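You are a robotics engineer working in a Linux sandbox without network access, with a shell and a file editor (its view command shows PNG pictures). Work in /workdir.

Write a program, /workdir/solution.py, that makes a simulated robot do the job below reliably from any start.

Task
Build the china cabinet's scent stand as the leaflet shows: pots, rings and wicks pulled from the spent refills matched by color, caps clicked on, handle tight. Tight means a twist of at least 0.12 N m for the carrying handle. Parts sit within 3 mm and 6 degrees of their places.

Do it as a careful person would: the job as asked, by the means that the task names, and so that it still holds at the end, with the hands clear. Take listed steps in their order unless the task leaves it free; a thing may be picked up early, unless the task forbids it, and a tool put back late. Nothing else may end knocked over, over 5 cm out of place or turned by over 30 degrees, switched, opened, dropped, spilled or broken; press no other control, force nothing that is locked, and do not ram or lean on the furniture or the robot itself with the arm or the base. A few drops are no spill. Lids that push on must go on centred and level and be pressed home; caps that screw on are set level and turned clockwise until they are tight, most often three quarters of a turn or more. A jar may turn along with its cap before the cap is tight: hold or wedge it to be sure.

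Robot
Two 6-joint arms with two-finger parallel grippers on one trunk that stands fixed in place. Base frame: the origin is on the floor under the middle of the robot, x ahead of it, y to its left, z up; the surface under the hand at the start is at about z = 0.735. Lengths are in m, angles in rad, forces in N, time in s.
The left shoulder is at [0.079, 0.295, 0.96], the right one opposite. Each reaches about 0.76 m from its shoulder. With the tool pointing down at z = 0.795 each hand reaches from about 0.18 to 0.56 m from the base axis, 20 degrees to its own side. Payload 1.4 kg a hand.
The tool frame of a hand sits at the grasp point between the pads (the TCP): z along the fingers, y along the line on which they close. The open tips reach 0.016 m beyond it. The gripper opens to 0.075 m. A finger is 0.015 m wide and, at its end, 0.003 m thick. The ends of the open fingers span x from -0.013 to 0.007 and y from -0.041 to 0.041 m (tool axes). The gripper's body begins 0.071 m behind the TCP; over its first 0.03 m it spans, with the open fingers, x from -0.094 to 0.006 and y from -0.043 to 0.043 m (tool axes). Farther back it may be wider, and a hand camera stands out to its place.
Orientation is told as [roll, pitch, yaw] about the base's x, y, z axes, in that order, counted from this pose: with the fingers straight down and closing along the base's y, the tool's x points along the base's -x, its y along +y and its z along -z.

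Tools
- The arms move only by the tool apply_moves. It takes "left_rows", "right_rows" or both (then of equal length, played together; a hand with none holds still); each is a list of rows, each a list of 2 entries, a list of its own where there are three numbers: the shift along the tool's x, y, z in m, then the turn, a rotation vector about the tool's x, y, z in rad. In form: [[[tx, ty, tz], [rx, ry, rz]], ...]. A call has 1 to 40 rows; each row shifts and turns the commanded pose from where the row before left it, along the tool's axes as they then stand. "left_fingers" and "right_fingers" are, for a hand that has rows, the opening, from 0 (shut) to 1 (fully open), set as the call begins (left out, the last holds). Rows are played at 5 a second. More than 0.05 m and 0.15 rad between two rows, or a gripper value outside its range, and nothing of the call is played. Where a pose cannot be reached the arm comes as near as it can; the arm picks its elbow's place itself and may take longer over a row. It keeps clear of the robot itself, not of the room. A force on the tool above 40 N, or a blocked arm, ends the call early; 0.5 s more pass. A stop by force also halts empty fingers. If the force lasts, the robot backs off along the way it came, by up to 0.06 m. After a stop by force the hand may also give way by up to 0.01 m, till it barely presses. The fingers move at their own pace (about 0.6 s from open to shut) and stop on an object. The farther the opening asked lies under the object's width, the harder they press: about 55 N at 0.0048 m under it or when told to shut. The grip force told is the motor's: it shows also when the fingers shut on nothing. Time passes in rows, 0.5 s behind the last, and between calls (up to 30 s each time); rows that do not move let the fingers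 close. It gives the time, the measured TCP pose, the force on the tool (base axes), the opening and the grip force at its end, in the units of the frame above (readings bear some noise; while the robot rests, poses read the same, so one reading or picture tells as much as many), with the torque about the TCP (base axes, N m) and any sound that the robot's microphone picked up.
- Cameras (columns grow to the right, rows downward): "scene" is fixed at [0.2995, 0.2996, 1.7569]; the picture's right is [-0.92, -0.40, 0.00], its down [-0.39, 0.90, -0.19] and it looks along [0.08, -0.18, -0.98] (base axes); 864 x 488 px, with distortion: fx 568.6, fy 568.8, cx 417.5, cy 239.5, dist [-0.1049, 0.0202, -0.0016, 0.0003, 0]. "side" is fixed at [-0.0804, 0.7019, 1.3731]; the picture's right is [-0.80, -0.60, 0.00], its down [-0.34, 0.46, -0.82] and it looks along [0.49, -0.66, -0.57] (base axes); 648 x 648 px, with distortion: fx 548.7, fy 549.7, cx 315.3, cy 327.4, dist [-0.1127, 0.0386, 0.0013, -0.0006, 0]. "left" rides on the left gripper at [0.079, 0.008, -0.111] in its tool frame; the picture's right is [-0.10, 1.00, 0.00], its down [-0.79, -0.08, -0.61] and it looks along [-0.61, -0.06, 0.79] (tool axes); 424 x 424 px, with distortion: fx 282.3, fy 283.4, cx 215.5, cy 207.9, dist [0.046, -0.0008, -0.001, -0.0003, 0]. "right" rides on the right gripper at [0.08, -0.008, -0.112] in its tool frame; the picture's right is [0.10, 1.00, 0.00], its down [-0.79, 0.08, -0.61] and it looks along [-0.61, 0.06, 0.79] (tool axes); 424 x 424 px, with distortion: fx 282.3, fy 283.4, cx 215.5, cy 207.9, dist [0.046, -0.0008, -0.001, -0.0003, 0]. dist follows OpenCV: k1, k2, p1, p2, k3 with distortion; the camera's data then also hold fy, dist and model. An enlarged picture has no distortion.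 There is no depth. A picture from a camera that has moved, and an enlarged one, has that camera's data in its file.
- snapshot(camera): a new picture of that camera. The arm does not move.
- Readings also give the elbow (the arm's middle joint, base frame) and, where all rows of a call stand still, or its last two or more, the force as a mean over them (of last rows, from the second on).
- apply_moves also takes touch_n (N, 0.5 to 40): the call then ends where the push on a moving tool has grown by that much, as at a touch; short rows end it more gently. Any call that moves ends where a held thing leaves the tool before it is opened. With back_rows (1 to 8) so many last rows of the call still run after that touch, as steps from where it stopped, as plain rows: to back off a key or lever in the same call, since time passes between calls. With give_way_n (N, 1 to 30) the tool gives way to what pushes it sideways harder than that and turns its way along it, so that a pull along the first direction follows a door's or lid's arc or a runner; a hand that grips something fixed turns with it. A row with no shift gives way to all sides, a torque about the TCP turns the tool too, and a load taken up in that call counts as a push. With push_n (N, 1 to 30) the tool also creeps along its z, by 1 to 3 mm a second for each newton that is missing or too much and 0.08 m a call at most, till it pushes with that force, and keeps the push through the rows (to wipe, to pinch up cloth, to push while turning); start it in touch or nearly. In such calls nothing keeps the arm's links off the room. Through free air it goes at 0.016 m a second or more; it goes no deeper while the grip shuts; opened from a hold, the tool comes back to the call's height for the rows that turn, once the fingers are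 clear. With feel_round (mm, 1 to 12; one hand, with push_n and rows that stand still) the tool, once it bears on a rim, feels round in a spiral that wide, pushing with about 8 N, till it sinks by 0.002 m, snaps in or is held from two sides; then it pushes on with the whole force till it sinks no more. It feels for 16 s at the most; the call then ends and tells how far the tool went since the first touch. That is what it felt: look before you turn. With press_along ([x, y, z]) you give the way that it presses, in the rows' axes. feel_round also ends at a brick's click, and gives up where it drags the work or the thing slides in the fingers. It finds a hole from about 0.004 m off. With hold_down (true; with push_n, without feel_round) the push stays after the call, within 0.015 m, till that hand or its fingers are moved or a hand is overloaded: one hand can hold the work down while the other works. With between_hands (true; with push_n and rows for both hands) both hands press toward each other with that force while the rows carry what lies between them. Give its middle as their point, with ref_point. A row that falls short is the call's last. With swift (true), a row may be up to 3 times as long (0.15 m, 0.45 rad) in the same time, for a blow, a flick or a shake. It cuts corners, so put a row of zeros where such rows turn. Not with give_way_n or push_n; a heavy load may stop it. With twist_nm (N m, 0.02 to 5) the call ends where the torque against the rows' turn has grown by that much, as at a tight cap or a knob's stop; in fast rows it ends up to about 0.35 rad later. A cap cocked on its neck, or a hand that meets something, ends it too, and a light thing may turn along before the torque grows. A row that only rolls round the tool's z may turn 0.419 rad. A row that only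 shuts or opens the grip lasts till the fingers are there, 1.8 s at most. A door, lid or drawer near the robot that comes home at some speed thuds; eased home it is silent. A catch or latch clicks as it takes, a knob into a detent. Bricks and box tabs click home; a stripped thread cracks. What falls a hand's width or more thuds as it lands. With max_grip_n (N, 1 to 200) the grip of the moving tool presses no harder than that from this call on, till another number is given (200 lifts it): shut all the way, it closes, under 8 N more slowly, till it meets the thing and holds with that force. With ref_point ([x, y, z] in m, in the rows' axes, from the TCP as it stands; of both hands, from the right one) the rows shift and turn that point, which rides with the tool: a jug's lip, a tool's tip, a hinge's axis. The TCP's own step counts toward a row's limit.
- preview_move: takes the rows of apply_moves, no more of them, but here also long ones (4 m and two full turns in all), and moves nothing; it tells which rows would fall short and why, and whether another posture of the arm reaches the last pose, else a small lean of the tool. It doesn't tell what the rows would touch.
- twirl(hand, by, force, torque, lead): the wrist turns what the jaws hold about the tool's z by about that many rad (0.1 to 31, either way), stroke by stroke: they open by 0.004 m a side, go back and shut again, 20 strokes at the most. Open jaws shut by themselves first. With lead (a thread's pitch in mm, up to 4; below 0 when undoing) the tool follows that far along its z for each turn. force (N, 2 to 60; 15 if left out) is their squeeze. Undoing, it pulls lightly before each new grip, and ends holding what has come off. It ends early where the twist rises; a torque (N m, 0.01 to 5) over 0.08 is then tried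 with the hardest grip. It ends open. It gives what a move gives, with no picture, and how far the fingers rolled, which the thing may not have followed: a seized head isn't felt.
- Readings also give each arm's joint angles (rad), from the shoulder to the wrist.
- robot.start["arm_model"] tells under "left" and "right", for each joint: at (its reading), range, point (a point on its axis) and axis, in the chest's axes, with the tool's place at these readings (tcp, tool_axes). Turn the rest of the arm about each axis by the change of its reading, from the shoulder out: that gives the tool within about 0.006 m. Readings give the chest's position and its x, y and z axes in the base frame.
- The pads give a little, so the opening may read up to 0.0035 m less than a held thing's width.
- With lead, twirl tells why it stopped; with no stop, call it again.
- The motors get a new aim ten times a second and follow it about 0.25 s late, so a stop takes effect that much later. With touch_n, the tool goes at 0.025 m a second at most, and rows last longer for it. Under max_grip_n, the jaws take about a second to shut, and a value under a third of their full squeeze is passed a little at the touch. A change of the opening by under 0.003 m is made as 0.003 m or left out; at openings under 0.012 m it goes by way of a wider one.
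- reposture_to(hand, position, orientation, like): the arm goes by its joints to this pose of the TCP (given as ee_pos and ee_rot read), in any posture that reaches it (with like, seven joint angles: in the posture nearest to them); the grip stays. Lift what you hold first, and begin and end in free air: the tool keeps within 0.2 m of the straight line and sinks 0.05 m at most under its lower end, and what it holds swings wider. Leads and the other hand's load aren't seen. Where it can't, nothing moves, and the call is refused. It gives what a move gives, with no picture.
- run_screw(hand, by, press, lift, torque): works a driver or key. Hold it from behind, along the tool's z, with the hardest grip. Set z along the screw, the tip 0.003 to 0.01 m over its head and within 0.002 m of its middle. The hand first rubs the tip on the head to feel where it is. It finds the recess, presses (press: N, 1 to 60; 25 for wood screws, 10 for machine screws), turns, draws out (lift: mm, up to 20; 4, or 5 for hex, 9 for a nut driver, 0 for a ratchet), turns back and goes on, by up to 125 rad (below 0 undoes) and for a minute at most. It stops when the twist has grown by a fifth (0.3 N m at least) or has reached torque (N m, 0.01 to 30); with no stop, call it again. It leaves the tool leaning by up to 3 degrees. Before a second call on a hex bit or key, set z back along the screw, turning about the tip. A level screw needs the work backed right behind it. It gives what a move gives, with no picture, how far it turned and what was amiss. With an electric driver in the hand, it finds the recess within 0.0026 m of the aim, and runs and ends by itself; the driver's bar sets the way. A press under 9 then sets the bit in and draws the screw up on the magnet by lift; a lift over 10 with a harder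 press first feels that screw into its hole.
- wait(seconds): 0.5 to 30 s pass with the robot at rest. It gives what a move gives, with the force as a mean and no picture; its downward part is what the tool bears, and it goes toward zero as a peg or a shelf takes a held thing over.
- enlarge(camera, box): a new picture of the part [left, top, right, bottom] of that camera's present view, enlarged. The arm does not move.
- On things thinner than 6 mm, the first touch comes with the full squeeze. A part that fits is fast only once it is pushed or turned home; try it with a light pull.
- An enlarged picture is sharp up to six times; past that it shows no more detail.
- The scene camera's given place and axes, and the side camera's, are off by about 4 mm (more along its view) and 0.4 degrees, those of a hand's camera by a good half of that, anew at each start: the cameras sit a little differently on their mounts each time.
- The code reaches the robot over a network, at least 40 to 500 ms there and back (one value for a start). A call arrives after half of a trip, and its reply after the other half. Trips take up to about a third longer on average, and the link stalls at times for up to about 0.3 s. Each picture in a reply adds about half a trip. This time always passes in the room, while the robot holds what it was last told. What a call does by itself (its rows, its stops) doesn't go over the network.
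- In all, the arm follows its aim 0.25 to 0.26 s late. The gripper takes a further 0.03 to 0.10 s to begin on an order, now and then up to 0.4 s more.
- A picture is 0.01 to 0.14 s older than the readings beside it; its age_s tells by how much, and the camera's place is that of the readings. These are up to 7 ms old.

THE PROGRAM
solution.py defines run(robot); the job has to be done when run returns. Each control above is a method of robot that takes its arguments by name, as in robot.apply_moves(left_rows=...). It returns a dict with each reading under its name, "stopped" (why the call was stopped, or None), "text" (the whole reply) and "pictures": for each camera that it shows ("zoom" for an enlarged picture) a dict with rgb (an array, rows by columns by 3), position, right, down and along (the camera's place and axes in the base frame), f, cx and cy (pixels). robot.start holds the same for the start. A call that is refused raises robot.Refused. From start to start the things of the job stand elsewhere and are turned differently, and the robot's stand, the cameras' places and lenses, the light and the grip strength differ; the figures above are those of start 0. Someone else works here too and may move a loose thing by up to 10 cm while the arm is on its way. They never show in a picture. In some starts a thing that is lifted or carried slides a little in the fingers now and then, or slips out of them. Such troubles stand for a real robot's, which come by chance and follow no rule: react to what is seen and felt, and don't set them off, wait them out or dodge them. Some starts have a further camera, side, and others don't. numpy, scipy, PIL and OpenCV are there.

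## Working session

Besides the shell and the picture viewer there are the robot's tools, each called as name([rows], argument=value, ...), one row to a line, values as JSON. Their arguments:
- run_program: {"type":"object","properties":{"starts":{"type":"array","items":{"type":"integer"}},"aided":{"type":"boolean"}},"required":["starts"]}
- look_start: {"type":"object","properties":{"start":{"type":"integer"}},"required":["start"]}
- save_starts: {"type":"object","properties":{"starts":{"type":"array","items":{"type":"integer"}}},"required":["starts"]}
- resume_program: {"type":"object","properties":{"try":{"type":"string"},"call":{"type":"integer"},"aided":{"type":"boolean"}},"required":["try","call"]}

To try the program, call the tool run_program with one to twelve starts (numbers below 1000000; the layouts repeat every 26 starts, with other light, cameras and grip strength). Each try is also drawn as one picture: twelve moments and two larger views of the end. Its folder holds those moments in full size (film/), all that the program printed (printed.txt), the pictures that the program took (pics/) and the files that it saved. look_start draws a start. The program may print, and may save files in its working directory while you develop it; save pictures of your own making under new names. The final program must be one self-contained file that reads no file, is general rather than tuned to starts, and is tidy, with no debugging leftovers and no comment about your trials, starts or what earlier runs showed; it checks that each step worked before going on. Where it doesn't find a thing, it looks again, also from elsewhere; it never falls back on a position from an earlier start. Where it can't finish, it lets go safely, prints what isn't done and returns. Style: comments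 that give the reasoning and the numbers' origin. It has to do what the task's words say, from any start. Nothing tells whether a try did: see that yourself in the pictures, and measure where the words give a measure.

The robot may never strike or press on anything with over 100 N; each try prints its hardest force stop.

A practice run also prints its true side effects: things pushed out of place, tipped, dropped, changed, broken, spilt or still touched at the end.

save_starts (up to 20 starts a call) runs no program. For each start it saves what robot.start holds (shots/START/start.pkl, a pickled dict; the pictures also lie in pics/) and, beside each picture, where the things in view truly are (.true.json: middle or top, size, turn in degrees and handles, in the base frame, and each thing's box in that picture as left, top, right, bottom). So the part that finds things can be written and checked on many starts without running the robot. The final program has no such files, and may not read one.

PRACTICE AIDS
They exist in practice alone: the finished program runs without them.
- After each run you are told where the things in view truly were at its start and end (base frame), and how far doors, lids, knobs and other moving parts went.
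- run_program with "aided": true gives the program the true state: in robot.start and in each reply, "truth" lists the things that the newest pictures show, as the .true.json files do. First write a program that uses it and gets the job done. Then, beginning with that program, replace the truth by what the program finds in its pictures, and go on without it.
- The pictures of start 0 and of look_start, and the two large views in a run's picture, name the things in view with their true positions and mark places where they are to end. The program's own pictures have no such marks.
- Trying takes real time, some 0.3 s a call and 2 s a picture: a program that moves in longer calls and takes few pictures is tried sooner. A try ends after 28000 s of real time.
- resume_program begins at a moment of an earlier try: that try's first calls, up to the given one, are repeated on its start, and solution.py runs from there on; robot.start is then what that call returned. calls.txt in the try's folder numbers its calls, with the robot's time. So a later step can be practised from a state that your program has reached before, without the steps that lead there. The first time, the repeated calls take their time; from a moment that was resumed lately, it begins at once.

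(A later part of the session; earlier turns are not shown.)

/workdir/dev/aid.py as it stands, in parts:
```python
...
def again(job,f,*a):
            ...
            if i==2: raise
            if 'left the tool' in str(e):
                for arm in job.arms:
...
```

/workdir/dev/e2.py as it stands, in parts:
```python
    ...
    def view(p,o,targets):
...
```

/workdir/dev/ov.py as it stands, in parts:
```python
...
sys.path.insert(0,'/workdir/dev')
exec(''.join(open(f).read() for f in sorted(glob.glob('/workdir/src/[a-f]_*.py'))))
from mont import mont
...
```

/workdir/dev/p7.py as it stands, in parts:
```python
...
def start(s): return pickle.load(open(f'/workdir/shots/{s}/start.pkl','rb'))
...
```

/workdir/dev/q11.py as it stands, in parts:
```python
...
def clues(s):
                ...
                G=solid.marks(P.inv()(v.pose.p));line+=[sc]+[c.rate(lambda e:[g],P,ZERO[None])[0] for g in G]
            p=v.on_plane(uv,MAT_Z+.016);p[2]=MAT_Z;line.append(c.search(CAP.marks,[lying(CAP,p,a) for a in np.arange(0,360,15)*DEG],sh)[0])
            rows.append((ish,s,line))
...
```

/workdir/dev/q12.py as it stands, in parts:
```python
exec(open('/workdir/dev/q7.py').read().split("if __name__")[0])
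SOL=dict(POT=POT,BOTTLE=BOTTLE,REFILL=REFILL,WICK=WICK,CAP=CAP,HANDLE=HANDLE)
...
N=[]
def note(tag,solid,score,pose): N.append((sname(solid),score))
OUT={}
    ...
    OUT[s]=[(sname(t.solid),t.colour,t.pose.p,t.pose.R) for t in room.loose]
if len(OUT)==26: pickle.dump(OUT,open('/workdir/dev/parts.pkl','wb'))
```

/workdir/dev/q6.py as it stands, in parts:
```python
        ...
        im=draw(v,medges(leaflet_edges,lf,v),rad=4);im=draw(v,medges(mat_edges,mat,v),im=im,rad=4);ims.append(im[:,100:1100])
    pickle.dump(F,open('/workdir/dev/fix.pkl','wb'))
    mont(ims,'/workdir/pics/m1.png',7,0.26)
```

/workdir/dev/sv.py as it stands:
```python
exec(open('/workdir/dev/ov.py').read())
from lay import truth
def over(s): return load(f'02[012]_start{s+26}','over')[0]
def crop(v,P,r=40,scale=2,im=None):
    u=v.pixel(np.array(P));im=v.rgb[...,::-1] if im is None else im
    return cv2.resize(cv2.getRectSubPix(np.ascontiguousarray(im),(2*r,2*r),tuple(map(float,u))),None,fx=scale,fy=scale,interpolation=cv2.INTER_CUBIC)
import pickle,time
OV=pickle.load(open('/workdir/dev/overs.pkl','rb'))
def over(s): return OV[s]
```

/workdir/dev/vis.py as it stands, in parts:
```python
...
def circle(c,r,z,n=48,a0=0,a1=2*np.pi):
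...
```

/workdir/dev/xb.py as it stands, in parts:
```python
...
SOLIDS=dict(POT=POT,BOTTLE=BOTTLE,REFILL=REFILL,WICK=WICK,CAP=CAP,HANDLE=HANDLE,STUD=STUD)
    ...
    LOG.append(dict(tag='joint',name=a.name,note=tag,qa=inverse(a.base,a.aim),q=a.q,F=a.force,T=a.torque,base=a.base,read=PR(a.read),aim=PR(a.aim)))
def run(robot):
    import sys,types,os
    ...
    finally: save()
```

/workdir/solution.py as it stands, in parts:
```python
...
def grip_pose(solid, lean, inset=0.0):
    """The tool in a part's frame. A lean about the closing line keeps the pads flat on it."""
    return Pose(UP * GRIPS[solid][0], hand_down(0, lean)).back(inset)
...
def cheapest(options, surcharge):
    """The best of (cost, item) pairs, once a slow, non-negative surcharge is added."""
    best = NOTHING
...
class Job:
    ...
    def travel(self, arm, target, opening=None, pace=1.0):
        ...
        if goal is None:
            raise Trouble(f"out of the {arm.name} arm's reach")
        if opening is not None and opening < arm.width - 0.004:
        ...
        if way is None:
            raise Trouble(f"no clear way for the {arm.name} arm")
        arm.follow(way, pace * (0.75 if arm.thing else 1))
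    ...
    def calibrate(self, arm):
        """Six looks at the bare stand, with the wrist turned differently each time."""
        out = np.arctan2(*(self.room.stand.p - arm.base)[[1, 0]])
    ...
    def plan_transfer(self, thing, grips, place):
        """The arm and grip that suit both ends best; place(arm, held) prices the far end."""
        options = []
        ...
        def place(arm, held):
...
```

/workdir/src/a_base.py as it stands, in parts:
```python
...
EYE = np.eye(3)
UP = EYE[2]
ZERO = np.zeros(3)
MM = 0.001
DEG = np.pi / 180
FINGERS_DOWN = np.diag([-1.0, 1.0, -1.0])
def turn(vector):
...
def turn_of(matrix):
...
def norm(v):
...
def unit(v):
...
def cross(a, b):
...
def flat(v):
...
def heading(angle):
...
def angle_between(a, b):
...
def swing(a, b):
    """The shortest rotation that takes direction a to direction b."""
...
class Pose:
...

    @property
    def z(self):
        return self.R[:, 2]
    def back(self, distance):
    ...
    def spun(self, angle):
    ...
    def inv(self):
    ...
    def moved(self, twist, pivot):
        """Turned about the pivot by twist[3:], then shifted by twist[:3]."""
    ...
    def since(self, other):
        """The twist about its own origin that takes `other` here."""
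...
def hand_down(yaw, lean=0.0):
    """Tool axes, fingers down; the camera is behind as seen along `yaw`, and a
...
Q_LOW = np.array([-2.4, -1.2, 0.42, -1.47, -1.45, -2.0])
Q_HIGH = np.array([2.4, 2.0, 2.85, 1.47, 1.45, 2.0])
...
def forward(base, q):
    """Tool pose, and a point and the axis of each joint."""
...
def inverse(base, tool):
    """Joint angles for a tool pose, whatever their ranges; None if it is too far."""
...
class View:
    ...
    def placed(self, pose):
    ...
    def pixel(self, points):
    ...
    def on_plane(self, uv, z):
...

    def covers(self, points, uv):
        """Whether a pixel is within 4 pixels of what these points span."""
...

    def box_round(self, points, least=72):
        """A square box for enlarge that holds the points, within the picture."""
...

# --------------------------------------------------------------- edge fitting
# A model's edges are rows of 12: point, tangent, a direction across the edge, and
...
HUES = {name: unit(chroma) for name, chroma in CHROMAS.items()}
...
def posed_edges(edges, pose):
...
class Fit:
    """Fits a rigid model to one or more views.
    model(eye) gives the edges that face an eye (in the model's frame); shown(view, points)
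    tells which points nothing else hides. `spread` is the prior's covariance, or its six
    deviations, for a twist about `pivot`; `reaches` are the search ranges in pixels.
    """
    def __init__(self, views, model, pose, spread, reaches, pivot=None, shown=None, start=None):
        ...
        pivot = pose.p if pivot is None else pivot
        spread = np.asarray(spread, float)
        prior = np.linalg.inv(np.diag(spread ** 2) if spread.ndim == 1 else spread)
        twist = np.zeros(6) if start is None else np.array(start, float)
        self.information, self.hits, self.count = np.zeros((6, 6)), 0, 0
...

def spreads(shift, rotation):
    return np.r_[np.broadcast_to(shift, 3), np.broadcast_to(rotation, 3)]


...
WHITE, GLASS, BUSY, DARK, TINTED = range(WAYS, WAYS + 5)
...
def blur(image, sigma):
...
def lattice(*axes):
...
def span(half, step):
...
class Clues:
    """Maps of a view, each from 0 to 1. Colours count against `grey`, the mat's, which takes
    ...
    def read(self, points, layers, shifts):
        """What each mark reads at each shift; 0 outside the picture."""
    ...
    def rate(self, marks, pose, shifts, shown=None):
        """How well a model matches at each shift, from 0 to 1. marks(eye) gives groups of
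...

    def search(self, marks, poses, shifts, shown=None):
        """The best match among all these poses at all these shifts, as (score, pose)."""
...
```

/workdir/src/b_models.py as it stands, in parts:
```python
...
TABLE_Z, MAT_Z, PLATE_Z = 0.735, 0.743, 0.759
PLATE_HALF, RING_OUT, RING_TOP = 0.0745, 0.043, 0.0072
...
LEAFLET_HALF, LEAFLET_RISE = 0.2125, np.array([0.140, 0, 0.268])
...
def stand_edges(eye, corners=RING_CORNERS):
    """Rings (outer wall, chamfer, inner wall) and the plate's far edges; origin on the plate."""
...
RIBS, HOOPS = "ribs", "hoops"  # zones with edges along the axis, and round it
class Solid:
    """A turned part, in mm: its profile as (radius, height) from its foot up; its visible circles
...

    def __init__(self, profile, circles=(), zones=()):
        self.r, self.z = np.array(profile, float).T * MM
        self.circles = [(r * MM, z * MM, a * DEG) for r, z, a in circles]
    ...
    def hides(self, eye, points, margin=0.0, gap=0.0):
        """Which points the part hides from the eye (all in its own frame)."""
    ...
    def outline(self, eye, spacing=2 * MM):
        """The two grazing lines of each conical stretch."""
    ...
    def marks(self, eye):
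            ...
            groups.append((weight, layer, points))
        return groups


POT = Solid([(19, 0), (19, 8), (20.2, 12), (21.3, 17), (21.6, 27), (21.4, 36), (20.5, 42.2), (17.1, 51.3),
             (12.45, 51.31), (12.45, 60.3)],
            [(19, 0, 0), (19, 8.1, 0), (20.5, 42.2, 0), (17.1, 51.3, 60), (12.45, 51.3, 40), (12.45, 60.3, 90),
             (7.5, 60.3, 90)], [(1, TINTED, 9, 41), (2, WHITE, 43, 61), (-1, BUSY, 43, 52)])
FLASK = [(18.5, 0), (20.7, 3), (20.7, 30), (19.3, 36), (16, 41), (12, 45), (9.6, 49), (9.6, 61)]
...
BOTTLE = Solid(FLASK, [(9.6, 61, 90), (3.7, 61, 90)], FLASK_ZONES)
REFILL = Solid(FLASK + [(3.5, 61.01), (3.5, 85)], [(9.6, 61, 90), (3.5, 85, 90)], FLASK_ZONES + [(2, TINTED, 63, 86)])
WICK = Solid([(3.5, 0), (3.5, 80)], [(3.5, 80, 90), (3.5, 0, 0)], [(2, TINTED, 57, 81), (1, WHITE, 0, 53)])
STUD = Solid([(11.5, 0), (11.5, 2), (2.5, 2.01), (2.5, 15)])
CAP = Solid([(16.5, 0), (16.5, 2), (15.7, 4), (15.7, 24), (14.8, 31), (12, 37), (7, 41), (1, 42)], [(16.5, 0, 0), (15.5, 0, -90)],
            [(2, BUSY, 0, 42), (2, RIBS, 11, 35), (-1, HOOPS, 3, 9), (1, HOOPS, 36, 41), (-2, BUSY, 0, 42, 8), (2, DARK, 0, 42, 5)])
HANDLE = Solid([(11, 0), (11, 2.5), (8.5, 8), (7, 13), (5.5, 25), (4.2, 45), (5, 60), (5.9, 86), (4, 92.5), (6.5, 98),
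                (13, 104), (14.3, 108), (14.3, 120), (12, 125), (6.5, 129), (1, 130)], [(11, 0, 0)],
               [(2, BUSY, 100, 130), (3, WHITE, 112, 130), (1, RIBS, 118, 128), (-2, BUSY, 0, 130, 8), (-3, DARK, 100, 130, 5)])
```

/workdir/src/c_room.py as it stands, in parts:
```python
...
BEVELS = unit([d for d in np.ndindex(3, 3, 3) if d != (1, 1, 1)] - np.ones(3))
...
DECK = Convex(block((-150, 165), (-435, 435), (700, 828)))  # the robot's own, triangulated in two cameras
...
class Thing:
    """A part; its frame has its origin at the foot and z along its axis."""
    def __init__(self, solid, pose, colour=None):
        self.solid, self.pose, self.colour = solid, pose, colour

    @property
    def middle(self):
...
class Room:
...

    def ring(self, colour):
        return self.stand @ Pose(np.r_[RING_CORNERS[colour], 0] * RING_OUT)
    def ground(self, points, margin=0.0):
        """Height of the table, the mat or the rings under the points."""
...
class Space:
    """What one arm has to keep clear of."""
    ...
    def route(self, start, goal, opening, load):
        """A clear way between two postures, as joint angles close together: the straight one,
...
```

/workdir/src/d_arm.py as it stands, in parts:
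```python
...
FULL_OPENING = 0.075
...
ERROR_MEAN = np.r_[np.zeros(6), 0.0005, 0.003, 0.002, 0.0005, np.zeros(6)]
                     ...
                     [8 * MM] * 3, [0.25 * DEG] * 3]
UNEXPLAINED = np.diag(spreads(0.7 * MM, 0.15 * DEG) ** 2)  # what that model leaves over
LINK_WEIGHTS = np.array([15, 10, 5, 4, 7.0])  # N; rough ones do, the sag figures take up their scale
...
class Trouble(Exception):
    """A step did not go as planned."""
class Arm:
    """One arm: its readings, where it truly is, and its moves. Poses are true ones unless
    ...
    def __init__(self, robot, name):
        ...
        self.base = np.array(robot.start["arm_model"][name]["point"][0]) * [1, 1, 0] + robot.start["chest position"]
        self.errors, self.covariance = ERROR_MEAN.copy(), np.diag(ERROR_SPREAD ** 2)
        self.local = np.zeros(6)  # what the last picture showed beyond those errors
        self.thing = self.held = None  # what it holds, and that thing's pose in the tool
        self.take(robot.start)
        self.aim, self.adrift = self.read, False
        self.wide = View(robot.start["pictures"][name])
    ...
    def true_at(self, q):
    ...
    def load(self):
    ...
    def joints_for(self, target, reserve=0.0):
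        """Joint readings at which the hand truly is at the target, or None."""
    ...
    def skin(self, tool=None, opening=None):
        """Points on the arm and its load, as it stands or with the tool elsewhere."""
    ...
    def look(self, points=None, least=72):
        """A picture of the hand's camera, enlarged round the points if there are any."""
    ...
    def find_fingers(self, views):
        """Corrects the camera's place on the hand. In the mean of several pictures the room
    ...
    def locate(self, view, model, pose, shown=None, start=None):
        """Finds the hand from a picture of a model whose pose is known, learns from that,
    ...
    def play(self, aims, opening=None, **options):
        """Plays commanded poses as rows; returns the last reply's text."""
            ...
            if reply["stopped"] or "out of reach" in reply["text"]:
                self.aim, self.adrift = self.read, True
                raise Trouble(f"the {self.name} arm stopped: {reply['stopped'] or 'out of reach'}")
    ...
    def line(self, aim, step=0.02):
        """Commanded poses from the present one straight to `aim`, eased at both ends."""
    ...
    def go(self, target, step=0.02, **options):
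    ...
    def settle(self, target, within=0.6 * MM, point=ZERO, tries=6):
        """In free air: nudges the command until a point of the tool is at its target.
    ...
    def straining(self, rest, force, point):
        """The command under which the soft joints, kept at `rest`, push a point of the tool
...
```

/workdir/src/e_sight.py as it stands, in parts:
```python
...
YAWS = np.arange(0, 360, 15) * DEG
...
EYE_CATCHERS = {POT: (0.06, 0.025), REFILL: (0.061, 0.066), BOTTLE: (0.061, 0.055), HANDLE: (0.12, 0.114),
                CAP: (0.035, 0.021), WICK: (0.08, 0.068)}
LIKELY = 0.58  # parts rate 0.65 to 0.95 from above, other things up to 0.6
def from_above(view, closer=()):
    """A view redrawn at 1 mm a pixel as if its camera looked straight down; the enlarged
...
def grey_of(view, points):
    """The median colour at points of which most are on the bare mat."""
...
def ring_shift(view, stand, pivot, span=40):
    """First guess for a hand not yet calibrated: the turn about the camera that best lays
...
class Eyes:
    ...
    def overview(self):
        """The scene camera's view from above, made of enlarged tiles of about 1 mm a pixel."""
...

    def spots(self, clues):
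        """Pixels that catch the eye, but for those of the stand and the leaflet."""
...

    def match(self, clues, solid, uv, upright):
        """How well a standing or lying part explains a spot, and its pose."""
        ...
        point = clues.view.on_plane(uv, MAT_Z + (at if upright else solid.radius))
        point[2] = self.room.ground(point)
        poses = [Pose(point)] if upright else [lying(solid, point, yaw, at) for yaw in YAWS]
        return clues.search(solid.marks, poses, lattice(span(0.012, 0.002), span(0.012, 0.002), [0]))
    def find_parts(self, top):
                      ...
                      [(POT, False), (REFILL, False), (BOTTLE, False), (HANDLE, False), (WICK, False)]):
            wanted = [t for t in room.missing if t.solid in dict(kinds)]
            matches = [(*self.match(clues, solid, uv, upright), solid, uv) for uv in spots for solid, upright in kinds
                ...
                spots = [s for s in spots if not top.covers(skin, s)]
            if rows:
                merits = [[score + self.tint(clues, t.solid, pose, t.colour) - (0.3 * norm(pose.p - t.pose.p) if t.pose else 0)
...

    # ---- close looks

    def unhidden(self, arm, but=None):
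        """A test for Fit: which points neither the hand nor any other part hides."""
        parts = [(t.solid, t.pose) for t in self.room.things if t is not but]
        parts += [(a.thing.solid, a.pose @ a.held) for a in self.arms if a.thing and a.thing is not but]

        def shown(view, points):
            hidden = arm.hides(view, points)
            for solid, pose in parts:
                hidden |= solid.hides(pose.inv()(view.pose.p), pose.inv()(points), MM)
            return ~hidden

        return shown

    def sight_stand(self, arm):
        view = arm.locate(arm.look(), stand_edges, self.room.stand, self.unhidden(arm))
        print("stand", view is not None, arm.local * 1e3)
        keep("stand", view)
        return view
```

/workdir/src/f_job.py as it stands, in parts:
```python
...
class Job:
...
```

View /workdir/pics/m1.png

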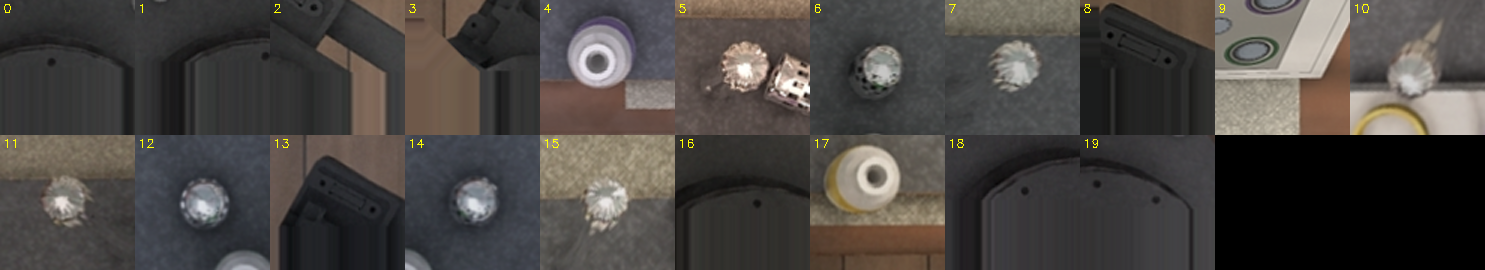

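```bash
cd /workdir && python3 - <<'E'
e=open('src/e_sight.py').read()
i=e.index('    def spots(');j=e.index('    def match(')
e=e[:i]+'''    def known(self):
        """Clouds of points on all that is no missing part."""
        room, end, rise = self.room, 1.05 * LEAFLET_HALF * EYE[1], 1.4 * LEAFLET_RISE  # with its title and its prop
        return [room.stand(lattice(*[[-PLATE_HALF, PLATE_HALF]] * 2, [0])), DECK.corners,
                room.leaflet([end - 0.005 * EYE[0], -end - 0.005 * EYE[0], rise + end, rise - end]),
                *(t.pose(t.solid.skin) for t in room.things)]

    @staticmethod
    def spots(clues):
        """Pixels that catch the eye, within the arms' reach."""
        catchy, spots = np.maximum(blur(clues.maps[BUSY], 6), 0.6 * blur(clues.maps[TINTED], 2.5)), []
        while catchy.max() > 0.45:
            v, u = np.unravel_index(catchy.argmax(), catchy.shape)
            cv2.circle(catchy, (int(u), int(v)), 22, 0, -1)
            spots.append((u, v))
        return [uv for uv in spots if norm(np.abs(clues.view.on_plane(uv, MAT_Z)[:2]) - [0.06, 0.3]) < 0.76]

'''+e[j:]
i=e.index("            wanted = [t for t in room.missing");j=e.index("            if rows:")
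e=e[:i]+'''            wanted, known = [t for t in room.missing if t.solid in dict(kinds)], [top.outline(c) for c in self.known()]
            matches = [(*self.match(clues, solid, uv, upright), solid, uv) for uv in spots for solid, upright in kinds
                       if any(t.solid is solid for t in wanted) and not within(known, uv)]
            matches.sort(key=lambda match: -match[0])
            rows = []  # for each object, its best match as each wanted thing
            for score, pose, solid, uv in matches:
                if score > LIKELY and not within(known, uv) and not within(known, top.pixel(pose(UP * EYE_CATCHERS[solid][1]))):
                    note('found', solid, score, pose)
                    known.append(top.outline(pose(solid.skin)))
                    own = [m for m in matches if m[3] == uv or within(known[-1:], m[3])]
                    rows.append([next(m[:2] for m in own if m[2] is t.solid) for t in wanted])
'''+e[j:]
open('src/e_sight.py','w').write(e)
a=open('src/a_base.py').read()
i=a.index('    def covers(');j=a.index('    def box_round')
a=a[:i]+'''    def outline(self, points):
        return cv2.convexHull(self.pixel(points).astype(np.float32))

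'''+a[j:]
a=a.replace('''# --------------------------------------------------------------- edge fitting''','''def within(outlines, uv):
    """Whether a pixel is in one of the outlines, or less than 4 pixels from it."""
    return any(cv2.pointPolygonTest(outline, (float(uv[0]), float(uv[1])), True) > -4 for outline in outlines)


# --------------------------------------------------------------- edge fitting''')
open('src/a_base.py','w').write(a)
b=open('src/b_models.py').read()
b=b.replace("[(2, BUSY, 0, 42), (2, RIBS, 11, 35),","[(3, BUSY, 0, 42), (1.5, WHITE, 0, 42), (2, RIBS, 11, 35),")
b=b.replace("[(2, BUSY, 100, 130), (3, WHITE, 112, 130), (1, RIBS, 118, 128), (-2, BUSY, 0, 130, 8), (-3, DARK, 100, 130, 5)]","[(3, BUSY, 112, 130), (4, WHITE, 112, 130), (1, RIBS, 118, 128), (-2, BUSY, 0, 130, 8), (-2, DARK, 100, 130, 5)]")
open('src/b_models.py','w').write(b)
E
python3 dev/q12.py | sed "s/np.True_/U/g; s/missing \[\] //; s/[',]//g"; sed -i 's/lying(CAP,p,a)/lying(CAP,p,a,.021)/' dev/q11.py; python3 dev/q11.py | grep -A1 h-c
```

```text
0 10.0 [] 3.3 [(C 0.84) (C 0.83) (C 0.81) (H 0.78) (C 0.74)]
1 8.6 [] 3.6 [(C 0.83) (H 0.82) (C 0.82) (C 0.81) (C 0.8)]
2 15.9 [] 2.1 [(C 0.81) (H 0.81) (C 0.78) (C 0.76) (C 0.75)]
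3 7.2 [] 4.1 [(C 0.82) (C 0.79) (C 0.79) (C 0.79) (H 0.74)]
4 7.6 [] 5.4 [(C 0.8) (C 0.77) (C 0.76) (C 0.73) (H 0.73)]
5 10.4 [] 5.0 [(C 0.79) (C 0.78) (C 0.78) (C 0.76) (H 0.73)]
6 9.1 [] 2.5 [(C 0.81) (C 0.79) (C 0.79) (H 0.69) (C 0.68)]
7 8.8 [] 4.4 [(C 0.83) (C 0.8) (H 0.8) (C 0.79) (C 0.77)]
8 8.4 [] 1.4 [(C 0.83) (C 0.83) (H 0.8) (C 0.78) (C 0.77)]
9 11.9 [] 2.6 [(C 0.8) (C 0.79) (C 0.79) (H 0.79) (C 0.75)]
10 7.9 [] 3.6 [(C 0.83) (H 0.82) (C 0.79) (C 0.78) (C 0.74)]
11 10.1 [] 3.1 [(H 0.83) (C 0.83) (C 0.81) (C 0.81) (C 0.8)]
12 11.5 missing [POT] [] 5.0 [(C 0.74) (C 0.73) (C 0.72) (H 0.62)]
13 8.4 [] 3.2 [(C 0.81) (C 0.79) (H 0.78) (C 0.75) (C 0.72)]
14 8.0 [] 2.1 [(C 0.82) (C 0.8) (C 0.78) (C 0.76) (H 0.75)]
15 14.2 [] 3.7 [(C 0.81) (C 0.79) (C 0.73) (C 0.72) (H 0.71)]
16 9.0 [] 3.3 [(C 0.81) (C 0.81) (C 0.79) (H 0.79) (C 0.77)]
17 5.2 [] 2.0 [(C 0.82) (C 0.82) (C 0.8) (H 0.78) (C 0.77)]
18 11.5 [] 3.8 [(C 0.82) (C 0.81) (H 0.78) (C 0.77) (C 0.77) (H 0.61) (H 0.59)]
19 10.3 [] 3.5 [(H 0.82) (C 0.82) (C 0.8) (C 0.79) (C 0.71)]
20 8.0 [] 3.2 [(C 0.84) (C 0.8) (C 0.8) (C 0.8) (H 0.72)]
21 7.8 [] 3.6 [(C 0.8) (H 0.79) (C 0.79) (C 0.79) (C 0.77)]
22 8.6 [] 1.9 [(C 0.8) (C 0.79) (H 0.79) (C 0.71) (C 0.69)]
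23 7.4 [] 2.5 [(C 0.77) (C 0.77) (C 0.77) (H 0.76) (C 0.75)]
24 8.9 [] 3.6 [(C 0.79) (C 0.79) (C 0.74) (C 0.74) (H 0.71)]
25 9.4 [] 2.6 [(C 0.8) (C 0.79) (C 0.78) (H 0.75) (C 0.74)]
h-c [0.03 0.05 0.07 0.08 0.09 0.11 0.13 0.13 0.14 0.14 0.14 0.15 0.16 0.19 0.19 0.21 0.22 0.23 0.24 0.24 0.25 0.25 0.25 0.25 0.27 0.29] 
own-lying [0.07 0.09 0.1  0.1  0.12 0.14 0.14 0.14 0.16 0.17 0.17 0.17 0.18 0.18 0.18 0.19 0.2  0.2  0.21 0.21 0.22 0.22 0.22 0.22 0.23 0.25]
--
h-c [-0.08 -0.08 -0.04 -0.03 -0.02] 
own-lying [0.03 0.04 0.05 0.05 0.07]
```

```bash
cd /workdir && sed -i 's/\[0\])), DECK.corners,$/[0])),/' src/e_sight.py && python3 dev/q12.py | sed "s/np.True_/U/g; s/missing \[\] //; s/[',]//g" | awk '{print $1,$3,$4,$5,$NF}' | tr '\n' ';'
cat > dev/mock.py <<'E'
"""Offline job for checking plans: the surveyed layout, no physics."""
import sys,glob,pickle,time
sys.path.insert(0,'/workdir/dev')
exec(''.join(open(f).read() for f in sorted(glob.glob('/workdir/src/[a-f]_*.py'))))
exec(open('/workdir/dev/xb.py').read().split('def run(robot)')[0])
FIX=pickle.load(open('/workdir/dev/fix.pkl','rb'));PARTS=pickle.load(open('/workdir/dev/parts.pkl','rb'))
class Still:
    class Refused(Exception): pass
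    def __init__(s,n): s.start=pickle.load(open(f'/workdir/shots/{n}/start.pkl','rb'))
def job_for(s):
    job=Job(Still(s));r=job.room;r.stand,r.mat,r.leaflet=[Pose(*p) for p in FIX[s][1]];r.missing=[]
    r.loose=[Thing(SOLIDS[k],Pose(p,R),c) for k,c,p,R in PARTS[s]];return job
def build(job,wicks=True):
    r=job.room
    for c in HUES:
        pot=job.find(r.loose,POT,c);r.loose.remove(pot);pot.pose=r.ring(c);r.built.append(pot)
        if wicks: r.built.append(Thing(WICK,r.ring(c)+UP*0.008,c));job.find(r.loose,REFILL,c).solid=BOTTLE
E
cat > dev/q15.py <<'E'
exec(open('/workdir/dev/mock.py').read())
from collections import Counter
n=Counter()
for s in range(26):
    job=job_for(s);build(job);room=job.room
    for cap in [t for t in room.loose if t.solid is CAP]:
        res={}
        for arm in job.arms:
            space=Space(room,arm,[cap],other=False)
            if cap.upright: grips={l:grip_pose(CAP,l*DEG) for l in(0,10,20,30,45,55)}
            else: grips={l:grip_pose(CAP,l*DEG,0.007) for l in(-145,-135,-120,-105,-90,-75,-60,-50,-40,40,50,60,75,90,105,120,135,145)}
            res[arm.name[0]]={l:round(float(c),1) for l,g in grips.items() for c in[plan_pick(space,cap,g)[0]] if c<np.inf}
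        ok=any(abs(l)<=(20 if cap.upright else 60) for r in res.values() for l in r);anyk=any(res.values());n[ok,anyk]+=1
        if not ok: print(s,cap.middle[:2].round(2),'up' if cap.upright else round(np.arctan2(cap.pose.z[1],cap.pose.z[0])/DEG),'z',cap.middle[2].round(3),res)
print(n)
E
python3 dev/q15.py
```

```text
0 [] 3.3 [(C 0.74)];1 [] 3.6 [(C 0.8)];2 [] 2.1 [(C 0.75)];3 [] 4.1 [(C 0.74)];4 [] 5.4 [(C 0.73)];5 [] 5.0 [(C 0.73)];6 [] 2.5 [(C 0.68)];7 [] 4.4 [(C 0.77)];8 [] 1.4 [(C 0.77)];9 [] 2.6 [(C 0.75)];10 [] 3.6 [(C 0.74)];11 [] 3.1 [(H 0.8)];12 [] 5.0 [(C 0.62)];13 [] 3.2 [(C 0.72)];14 [] 2.1 [(C 0.75)];15 [] 3.7 [(C 0.71)];16 [] 3.3 [(C 0.77)];17 [] 2.0 [(C 0.77)];18 [] 3.8 [(C 0.59)];19 [] 3.5 [(H 0.71)];20 [] 3.2 [(C 0.72)];21 [] 3.6 [(C 0.77)];22 [] 1.9 [(C 0.69)];23 [] 2.5 [(C 0.75)];24 [] 3.6 [(C 0.71)];25 [] 2.6 [(C 0.74)];0 [ 0.47 -0.09] 30 z 0.76 {'l': {}, 'r': {90: 0.8, 105: 0.9, 120: 1.1, 135: 1.1}}
0 [ 0.5  -0.02] -15 z 0.76 {'l': {120: 1.2, 135: 1.1}, 'r': {105: 1.0, 120: 1.2, 135: 1.2}}
1 [0.53 0.23] 45 z 0.76 {'l': {90: 0.8, 105: 1.3}, 'r': {}}
1 [0.58 0.02] -30 z 0.76 {'l': {}, 'r': {}}
1 [ 0.58 -0.09] 30 z 0.76 {'l': {}, 'r': {120: 1.1, 135: 1.1}}
1 [0.5  0.29] 0 z 0.76 {'l': {90: 0.6, 105: 0.9, 120: 1.1, 135: 1.1}, 'r': {}}
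2 [0.48 0.14] -90 z 0.76 {'l': {-105: 1.3, -90: 1.3, 75: 1.4, 90: 0.7, 105: 1.1, 120: 1.8}, 'r': {}}
2 [0.58 0.18] -105 z 0.76 {'l': {}, 'r': {}}
2 [ 0.64 -0.13] 180 z 0.752 {'l': {}, 'r': {}}
3 [0.48 0.24] -90 z 0.76 {'l': {-105: 1.1, -90: 0.8, -75: 1.3, 75: 1.0, 90: 0.7, 105: 1.1, 120: 1.4, 135: 1.7}, 'r': {}}
3 [0.57 0.2 ] -75 z 0.76 {'l': {-120: 1.6, -105: 1.7, -90: 1.9, 105: 1.1, 120: 1.3, 135: 1.3}, 'r': {}}
3 [ 0.53 -0.05] 150 z 0.76 {'l': {}, 'r': {-75: 1.9}}
3 [ 0.57 -0.19] 60 z 0.76 {'l': {}, 'r': {105: 1.0, 120: 1.2, 135: 1.2}}
4 [0.64 0.12] 45 z 0.752 {'l': {}, 'r': {}}
4 [ 0.52 -0.22] -60 z 0.76 {'l': {}, 'r': {-120: 1.3, -105: 1.3, -90: 1.2, -75: 2.4, 75: 1.9, 90: 0.7, 105: 1.1, 120: 1.3}}
5 [ 0.61 -0.03] 90 z 0.76 {'l': {}, 'r': {}}
6 [ 0.57 -0.05] 90 z 0.76 {'l': {}, 'r': {-120: 1.7, -105: 2.3}}
6 [ 0.56 -0.18] 0 z 0.76 {'l': {}, 'r': {105: 1.0, 120: 1.1, 135: 1.1}}
7 [0.56 0.1 ] 165 z 0.76 {'l': {}, 'r': {}}
7 [0.62 0.33] 90 z 0.76 {'l': {}, 'r': {}}
7 [ 0.66 -0.01] 150 z 0.752 {'l': {}, 'r': {}}
8 [ 0.57 -0.21] -30 z 0.76 {'l': {}, 'r': {105: 1.0, 120: 1.2, 135: 1.2}}
8 [ 0.49 -0.07] 0 z 0.76 {'l': {120: 1.2, 135: 1.2}, 'r': {105: 1.0, 120: 1.2, 135: 1.2}}
8 [0.6  0.29] -30 z 0.76 {'l': {105: 1.5, 120: 1.2}, 'r': {}}
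8 [0.6  0.19] 0 z 0.76 {'l': {120: 1.1, 135: 1.1}, 'r': {}}
9 [0.72 0.23] 120 z 0.752 {'l': {}, 'r': {}}
9 [ 0.73 -0.07] 120 z 0.752 {'l': {}, 'r': {}}
10 [0.66 0.36] -90 z 0.752 {'l': {}, 'r': {}}
10 [ 0.52 -0.08] 30 z 0.76 {'l': {}, 'r': {105: 0.9, 120: 1.1, 135: 1.1}}
10 [0.59 0.28] -75 z 0.76 {'l': {-120: 1.3, -105: 1.2, -90: 2.1, 105: 2.3, 120: 1.3, 135: 1.4}, 'r': {}}
10 [0.65 0.05] 105 z 0.752 {'l': {}, 'r': {}}
11 [ 0.58 -0.12] 75 z 0.76 {'l': {}, 'r': {120: 1.2, 135: 1.3}}
11 [ 0.6  -0.06] 135 z 0.752 {'l': {}, 'r': {}}
12 [0.46 0.17] -105 z 0.76 {'l': {-120: 1.2, -105: 1.1, -90: 0.8, 90: 0.8, 105: 1.1, 120: 1.4, 135: 2.2}, 'r': {}}
12 [ 0.59 -0.07] -75 z 0.752 {'l': {}, 'r': {}}
12 [0.53 0.14] 0 z 0.76 {'l': {105: 1.0, 120: 1.2, 135: 1.1}, 'r': {}}
13 [ 0.61 -0.08] 0 z 0.76 {'l': {}, 'r': {120: 1.2, 135: 1.1}}
13 [0.65 0.18] up z 0.764 {'l': {30: 1.7, 45: 1.3}, 'r': {}}
14 [0.52 0.34] -60 z 0.76 {'l': {-105: 1.8, -90: 1.6, 90: 0.7, 105: 1.1, 120: 1.3}, 'r': {}}
14 [ 0.57 -0.01] 135 z 0.76 {'l': {}, 'r': {}}
14 [0.6  0.21] -15 z 0.76 {'l': {105: 1.5, 120: 1.1, 135: 1.1}, 'r': {}}
15 [ 0.64 -0.08] 15 z 0.76 {'l': {}, 'r': {135: 1.1}}
15 [0.62 0.2 ] 60 z 0.76 {'l': {}, 'r': {}}
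15 [0.64 0.26] 90 z 0.76 {'l': {}, 'r': {}}
16 [0.58 0.3 ] -90 z 0.76 {'l': {}, 'r': {}}
16 [0.51 0.37] 180 z 0.76 {'l': {-90: 0.7, -75: 0.9}, 'r': {}}
16 [0.59 0.09] -165 z 0.76 {'l': {}, 'r': {}}
17 [0.56 0.32] 15 z 0.76 {'l': {105: 1.0, 120: 1.1, 135: 1.1}, 'r': {}}
18 [0.69 0.15] 75 z 0.752 {'l': {}, 'r': {}}
18 [0.66 0.01] -30 z 0.752 {'l': {}, 'r': {}}
19 [ 0.63 -0.17] -45 z 0.76 {'l': {}, 'r': {135: 1.3}}
19 [0.72 0.19] 30 z 0.752 {'l': {}, 'r': {}}
20 [0.58 0.21] -30 z 0.76 {'l': {105: 1.0, 120: 1.2}, 'r': {}}
21 [0.49 0.27] 0 z 0.76 {'l': {90: 0.6, 105: 0.9, 120: 1.1, 135: 1.1}, 'r': {}}
21 [0.57 0.01] -15 z 0.76 {'l': {}, 'r': {}}
23 [0.6  0.29] 150 z 0.76 {'l': {}, 'r': {}}
23 [0.55 0.02] -30 z 0.76 {'l': {}, 'r': {}}
23 [ 0.46 -0.11] -15 z 0.76 {'l': {120: 1.2, 135: 1.2}, 'r': {90: 0.6, 105: 1.0, 120: 1.2, 135: 1.2}}
24 [0.64 0.06] 45 z 0.76 {'l': {}, 'r': {}}
24 [0.73 0.44] -45 z 0.752 {'l': {}, 'r': {}}
25 [ 0.61 -0.04] 165 z 0.76 {'l': {}, 'r': {}}
25 [0.64 0.28] -45 z 0.76 {'l': {120: 1.4}, 'r': {}}
25 [ 0.57 -0.22] -15 z 0.76 {'l': {}, 'r': {105: 1.0, 120: 1.8}}
Counter({(True, True): 41, (False, True): 35, (False, False): 28})
```

```bash
cd /workdir && cat > dev/q16.py <<'E'
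exec(open('/workdir/dev/mock.py').read())
from collections import Counter
def blob(space,cap,least):
    arm=space.arm;out=np.arctan2(*(cap.middle-arm.base)[[1,0]]);opts=[]
    for dy in span(100,10)*DEG:
        for lean in np.array([0,12,24,32,38,43,47,50])*DEG:
            for inset in(0.005,0.009):
                tool=Pose(cap.middle,hand_down(out+dy,lean)).back(inset)
                opts.append((100*(inset-.005),(round(dy/DEG),round(lean/DEG),inset),[(tool.back(d),0.06,None) for d in(0,0.02,0.04)]+[(tool+UP*0.03,0.06,None)]))
    return best_spin(space,opts,least)
n=Counter()
for s in range(26):
    R={}
    for stage in range(4):
        job=job_for(s);room=job.room
        if stage: build(job,stage>1)
        if stage==3:
            job=job_for(s);room=job.room;build(job,False);room.loose=[t for t in room.loose if t.solid is not HANDLE]
        caps=[t for t in room.loose if t.solid is CAP]
        for i,cap in enumerate(caps):
            r=min(((*blob(Space(room,arm,caps,other=False),cap,2*MM),arm.name[0]) for arm in job.arms),key=lambda r:r[0])
            R.setdefault(i,[]).append(r if r[0]<np.inf else None)
    for i,r in R.items():
        n[tuple(x is not None for x in r)]+=1
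        if not all(r): print(s,caps[i].middle.round(3),'up' if caps[i].upright else round(np.arctan2(caps[i].pose.z[1],caps[i].pose.z[0])/DEG),'R',np.round([norm(flat(caps[i].middle-a.base)) for a in job.arms],3),[x and x[1:] for x in r])
print(n,job.arms[0].base)
E
python3 dev/q16.py
```

```text
9 [ 0.726 -0.068  0.752] 120 R [0.761 0.705] [None, None, None, None]
11 [ 0.601 -0.059  0.752] 135 R [0.649 0.592] [None, None, None, None]
Counter({(True, True, True, True): 102, (False, False, False, False): 2}) [0.0598 0.3    0.96  ]
```

```bash
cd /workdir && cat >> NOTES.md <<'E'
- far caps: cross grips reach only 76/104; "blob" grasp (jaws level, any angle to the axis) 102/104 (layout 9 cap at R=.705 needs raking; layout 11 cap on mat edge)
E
python3 - <<'E'
a=open('src/a_base.py').read()
old=a[a.index("    def search(self, marks"):]
new='''    def search(self, marks, poses, shifts, shown=None, handicap=0):
        """The best match among all these poses at all these shifts, as (score, pose)."""
        scores = np.array([self.rate(marks, pose, shifts, shown) for pose in poses])
        i, k = np.unravel_index((scores - handicap).argmax(), scores.shape)
        return scores[i, k], poses[i] + shifts[k]
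'''
a=a.replace(old,new)
a=a.replace('''def spreads(shift, rotation):
    return np.r_[np.broadcast_to(shift, 3), np.broadcast_to(rotation, 3)]
''','''def spreads(shift, rotation, axes=EYE):
    """The covariance of a twist with these deviations along and about the axes."""
    both = np.kron(np.eye(2), axes)
    return both * np.r_[np.broadcast_to(shift, 3), np.broadcast_to(rotation, 3)] ** 2 @ both.T
''')
a=a.replace('''        spread = np.asarray(spread, float)
        prior = np.linalg.inv(np.diag(spread ** 2) if spread.ndim == 1 else spread)
''','''        prior = np.linalg.inv(spread)
''').replace('''`spread` is the prior's covariance, or its six
    deviations, for a twist about `pivot`;''','''`spread` is the prior's covariance for a twist
    about `pivot`;''')
open('src/a_base.py','w').write(a)

d=open('src/d_arm.py').read()
d=d.replace("np.diag(spreads(0.7 * MM, 0.15 * DEG) ** 2)","spreads(0.7 * MM, 0.15 * DEG)")
d=d.replace("""        self.thing = self.held = None  # what it holds, and that thing's pose in the tool
""","""        self.thing = self.held = self.errand = None  # what it holds, that thing's pose in the tool, and what for
        self.grey = None  # the mat as its camera shows it
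""")
d=d.replace("self.aim, self.adrift = self.read, False","self.aim = self.read").replace("self.aim, self.adrift = self.read, True","self.aim = self.read")
open('src/d_arm.py','w').write(d)

b=open('src/b_models.py').read()
b=b.replace('''        return groups

''','''        return groups

    def close_marks(self, eye):
        """From close by, against any background, only edges and hue can be trusted."""
        return [group for group in self.marks(eye) if group[1] in (None, TINTED)]

''',1)
open('src/b_models.py','w').write(b)

c=open('src/c_room.py').read()
c=c.replace("""        self.solid, self.pose, self.colour = solid, pose, colour
""","""        self.solid, self.pose, self.colour = solid, pose, colour
        self.home = None  # where a refill has to stand again
""")
c=c.replace("""    def ring(self, colour):""","""    def placed(self, solid, colour=None):
        return next((t for t in self.built if t.solid is solid and t.colour == colour), None)

    def ring(self, colour):""")
open('src/c_room.py','w').write(c)

e=open('src/e_sight.py').read()
e=e.replace("        point[2] = self.room.ground(point)\n","        point[2] = self.room.ground(point, 4 * MM)\n")
old=e[e.index("            matches = [(*self.match"):e.index("            matches.sort")]
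new='''            matches = []
            for uv in spots:
                for solid, upright in kinds:
                    if any(t.solid is solid for t in wanted) and not within(known, uv):
                        # A lying cap passes for a standing one, too; that saves trying every turn at every spot.
                        if upright or solid is not CAP or matches[-1][0] > 0.5:
                            matches.append((*self.match(clues, solid, uv, upright), solid, uv))
'''
e=e.replace(old,new)
e=e[:e.index("    # ---- close looks")]+'''    # ---- close looks

    def unhidden(self, arm, but=None):
        """A test for Fit: which points neither a hand nor any other part hides."""
        parts = [(t.solid, t.pose, t in self.room.built) for t in self.room.things if t is not but]
        parts += [(a.thing.solid, a.pose @ a.held, False) for a in self.arms if a.thing and a.thing is not but]

        def shown(view, points):
            hidden = np.any([a.hides(view, points) for a in self.arms if a is arm or but and a.thing is but], 0)
            for solid, pose, landmark in parts:
                margin, gap = (-0.25 * MM, 1.5 * MM) if landmark else (MM, 0)
                hidden |= solid.hides(pose.inv()(view.pose.p), pose.inv()(points), margin, gap)
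            return ~hidden

        return shown

    def sight_stand(self, arm):
        """Finds the hand from the stand and the pots that sit in it."""
        stand = self.room.stand
        pots = [stand.inv() @ t.pose for t in self.room.built if t.solid is POT]

        def edges(eye):
            return np.vstack([stand_edges(eye)] + [posed_edges(POT.edges(pot.inv()(eye)), pot) for pot in pots])

        view = arm.look()
        before = snap(self, arm)
        located = arm.locate(view, edges, stand, self.unhidden(arm))
        note('stand', self, arm, view, located, before)
        if located is None:
            raise Trouble("the stand is not where it was")

    def close_look(self, arm, thing, pose, pivot, turns, shifts, spread):
        """Finds a part near a pose: first among turns about the pivot and shifts, then by its edges."""
        solid, shown = thing.solid, self.unhidden(arm, thing)
        reach = np.abs(shifts).max() + 4 * MM
        view = arm.look((pose.moved(np.zeros(6), pivot)(solid.skin[::5])[:, None] + reach * BEVELS).reshape(-1, 3))
        clues = Clues(view, arm.grey, 3)
        twists = [np.r_[ZERO, rotation] for rotation in turns]
        # Of matches that are about as good, the one nearest to what was expected.
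        distance = np.array([[t @ np.linalg.solve(spread, t) for t in ts] for ts in ([*twists], )])[0][:, None]
        distance = distance + (shifts * np.linalg.solve(spread[:3, :3], shifts.T).T).sum(1)
        score, found = clues.search(solid.close_marks, [pose.moved(t, pivot) for t in twists], shifts, shown,
                                    0.015 * np.minimum(distance, 6))
        start = np.r_[found(pose.inv()(pivot)) - pivot, found.since(pose)[3:]]
        fit = Fit(view, solid.edges, pose, spread, (8, 6, 4, 3, 2), pivot, shown, start)
        note('close', self, arm, view, thing, pose, pivot, turns, shifts, spread, score, found, fit)
        return (fit.pose if score > 0.35 and fit.share > 0.3 else None), clues

    def inspect(self, arm, thing, tilt=1 * DEG):
        """Looks at a part before the hand goes in. Its pose is then right as the hand has it."""
        eye = (arm.pose @ arm.camera).p
        ahead = unit(thing.middle - eye)
        across = unit(cross(ahead, UP))
        shifts = lattice(span(0.015, 0.0015), span(0.012, 0.0015), span(0.01, 0.01)) @ [across, cross(across, ahead), ahead]
        if thing.upright or arm.other.thing is thing:
            turns, spread = lattice(*[span(tilt, 6 * DEG)] * 2, [0]), spreads([6 * MM, 6 * MM, 4 * MM], tilt)
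        else:
            turns, spread = lattice([0], [0], YAWS - np.pi), spreads([7 * MM, 7 * MM, 4 * MM], [4 * DEG, 4 * DEG, 30 * DEG])
        pose, clues = self.close_look(arm, thing, thing.pose, thing.middle, turns, shifts, spread)
        if pose is None:
            raise Trouble(f"the {thing} is not where it was")
        thing.pose = pose
        if thing.solid in (POT, REFILL) and arm.other.thing is not thing:
            colour = max(HUES, key=lambda name: self.tint(clues, thing.solid, pose, name))
            twin = next((t for t in self.room.loose if t.solid is thing.solid and t.colour == colour), thing)
            if twin is not thing:
                thing.colour, twin.colour = twin.colour, thing.colour
                raise Trouble(f"that is the {thing}")

    def in_hand(self, arm):
        """Finds how the held part sits. The pads leave it free to slide, and to turn about their line."""
        tool = arm.pose
        shifts = lattice(span(0.0075, 0.0015), [0], span(0.0075, 0.0015)) @ tool.R.T
        turns = span(12 * DEG, 2 * DEG)[:, None] * tool.R[:, 1]
        spread = spreads(np.array([2, 0.5, 2]) * MM, np.array([1.5, 3, 1.5]) * DEG, tool.R)
        pose, _ = self.close_look(arm, arm.thing, tool @ arm.held, tool.p, turns, shifts, spread)
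        if pose is not None:
            arm.held = tool.inv() @ pose
        return pose is not None
'''
e=e.replace("distance = np.array([[t @ np.linalg.solve(spread, t) for t in ts] for ts in ([*twists], )])[0][:, None]","distance = np.array([[t @ np.linalg.solve(spread, t)] for t in twists])")
e=e.replace("pose.moved(np.zeros(6), pivot)(solid.skin[::5])","pose(solid.skin[::5])")
open('src/e_sight.py','w').write(e)
E
cat > src/f_job.py <<'E'


# ------------------------------------------------------------------- planning

# Where along its axis a part is taken, how wide it is there, and how much wider the fingers open.
GRIPS = {POT: (0.033, 0.043, 0.018), REFILL: (0.080, 0.007, 0.020), WICK: (0.075, 0.007, 0.020),
         BOTTLE: (0.064, 0.019, 0.018), CAP: (0.021, 0.0315, 0.018), HANDLE: (0.114, 0.0286, 0.020)}
STAND_OFF = 0.055  # the hand looks from this far before it goes in, and leaves as far
LIFT = 0.04
SPINS = np.arange(0, 360, 12) * DEG
LEANS = np.array([0, 10, 20, 27, 33, 39, 45, 52, -12, -25]) * DEG
NOTHING = (np.inf, None)


def grip_pose(solid, lean, inset=0.0):
    """The tool in a part's frame. A lean about the closing line keeps the pads flat on it."""
    return Pose(UP * GRIPS[solid][0], hand_down(0, lean)).back(inset)


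def opening_for(solid):
    return sum(GRIPS[solid][1:])


def cheapest(options, surcharge):
    """The best of (cost, item) pairs, once a slow, non-negative surcharge is added."""
    best = NOTHING
    for cost, item in sorted(options, key=lambda option: option[0]):
        if cost >= best[0]:
            break
        more, result = surcharge(item)
        if cost + more < best[0]:
            best = cost + more, result
    return best


def narrowness(gap, least=2 * MM):
    return np.inf if gap < least else 2 * (max(0.013 - gap, 0) / 0.01) ** 2


def best_tool(space, options, stations):
    """The best of (cost, tool pose) pairs. stations(tool) lists the (tool, opening, load)
    that the hand passes through for it; all have to be within reach and clear."""
    reachable = []
    for cost, tool in options:
        slant = abs(tool.R[2, 1])  # fingers that close on a slant roll a lying thing away
        if slant < 0.3 and tool.z[2] < -0.3 and space.arm.joints_for(tool, 0.02) is not None:
            postures = [space.arm.joints_for(station[0], 0.02) for station in stations(tool)]
            if all(q is not None for q in postures):
                reachable.append((cost + 6 * slant ** 2 + max(map(awkwardness, postures)), (tool, postures)))

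    def surcharge(item):
        gap = Space.FAR
        for q, station in zip(item[1], stations(item[0])):
            gap = min(gap, space.gap(q, *station))
            if narrowness(gap) == np.inf:
                break
        return narrowness(gap), item[0]

    return cheapest(reachable, surcharge)


def plan_pick(space, options, opening):
    return best_tool(space, options, lambda tool: [(tool.back(d), opening, None) for d in (0, 0.02, STAND_OFF)]
                     + [(tool + UP * LIFT, opening, None)])


def plan_place(space, options, load, width, hover):
    return best_tool(space, options, lambda tool: [(tool.back(d), width + 0.013, None) for d in (0, 0.02, STAND_OFF)]
                     + [(tool + UP * hover, width, load)])


def round_axis(pose, grip, spins=SPINS):
    """A grip on a turned part, from every side."""
    return [(0, pose.spun(spin) @ grip) for spin in spins]


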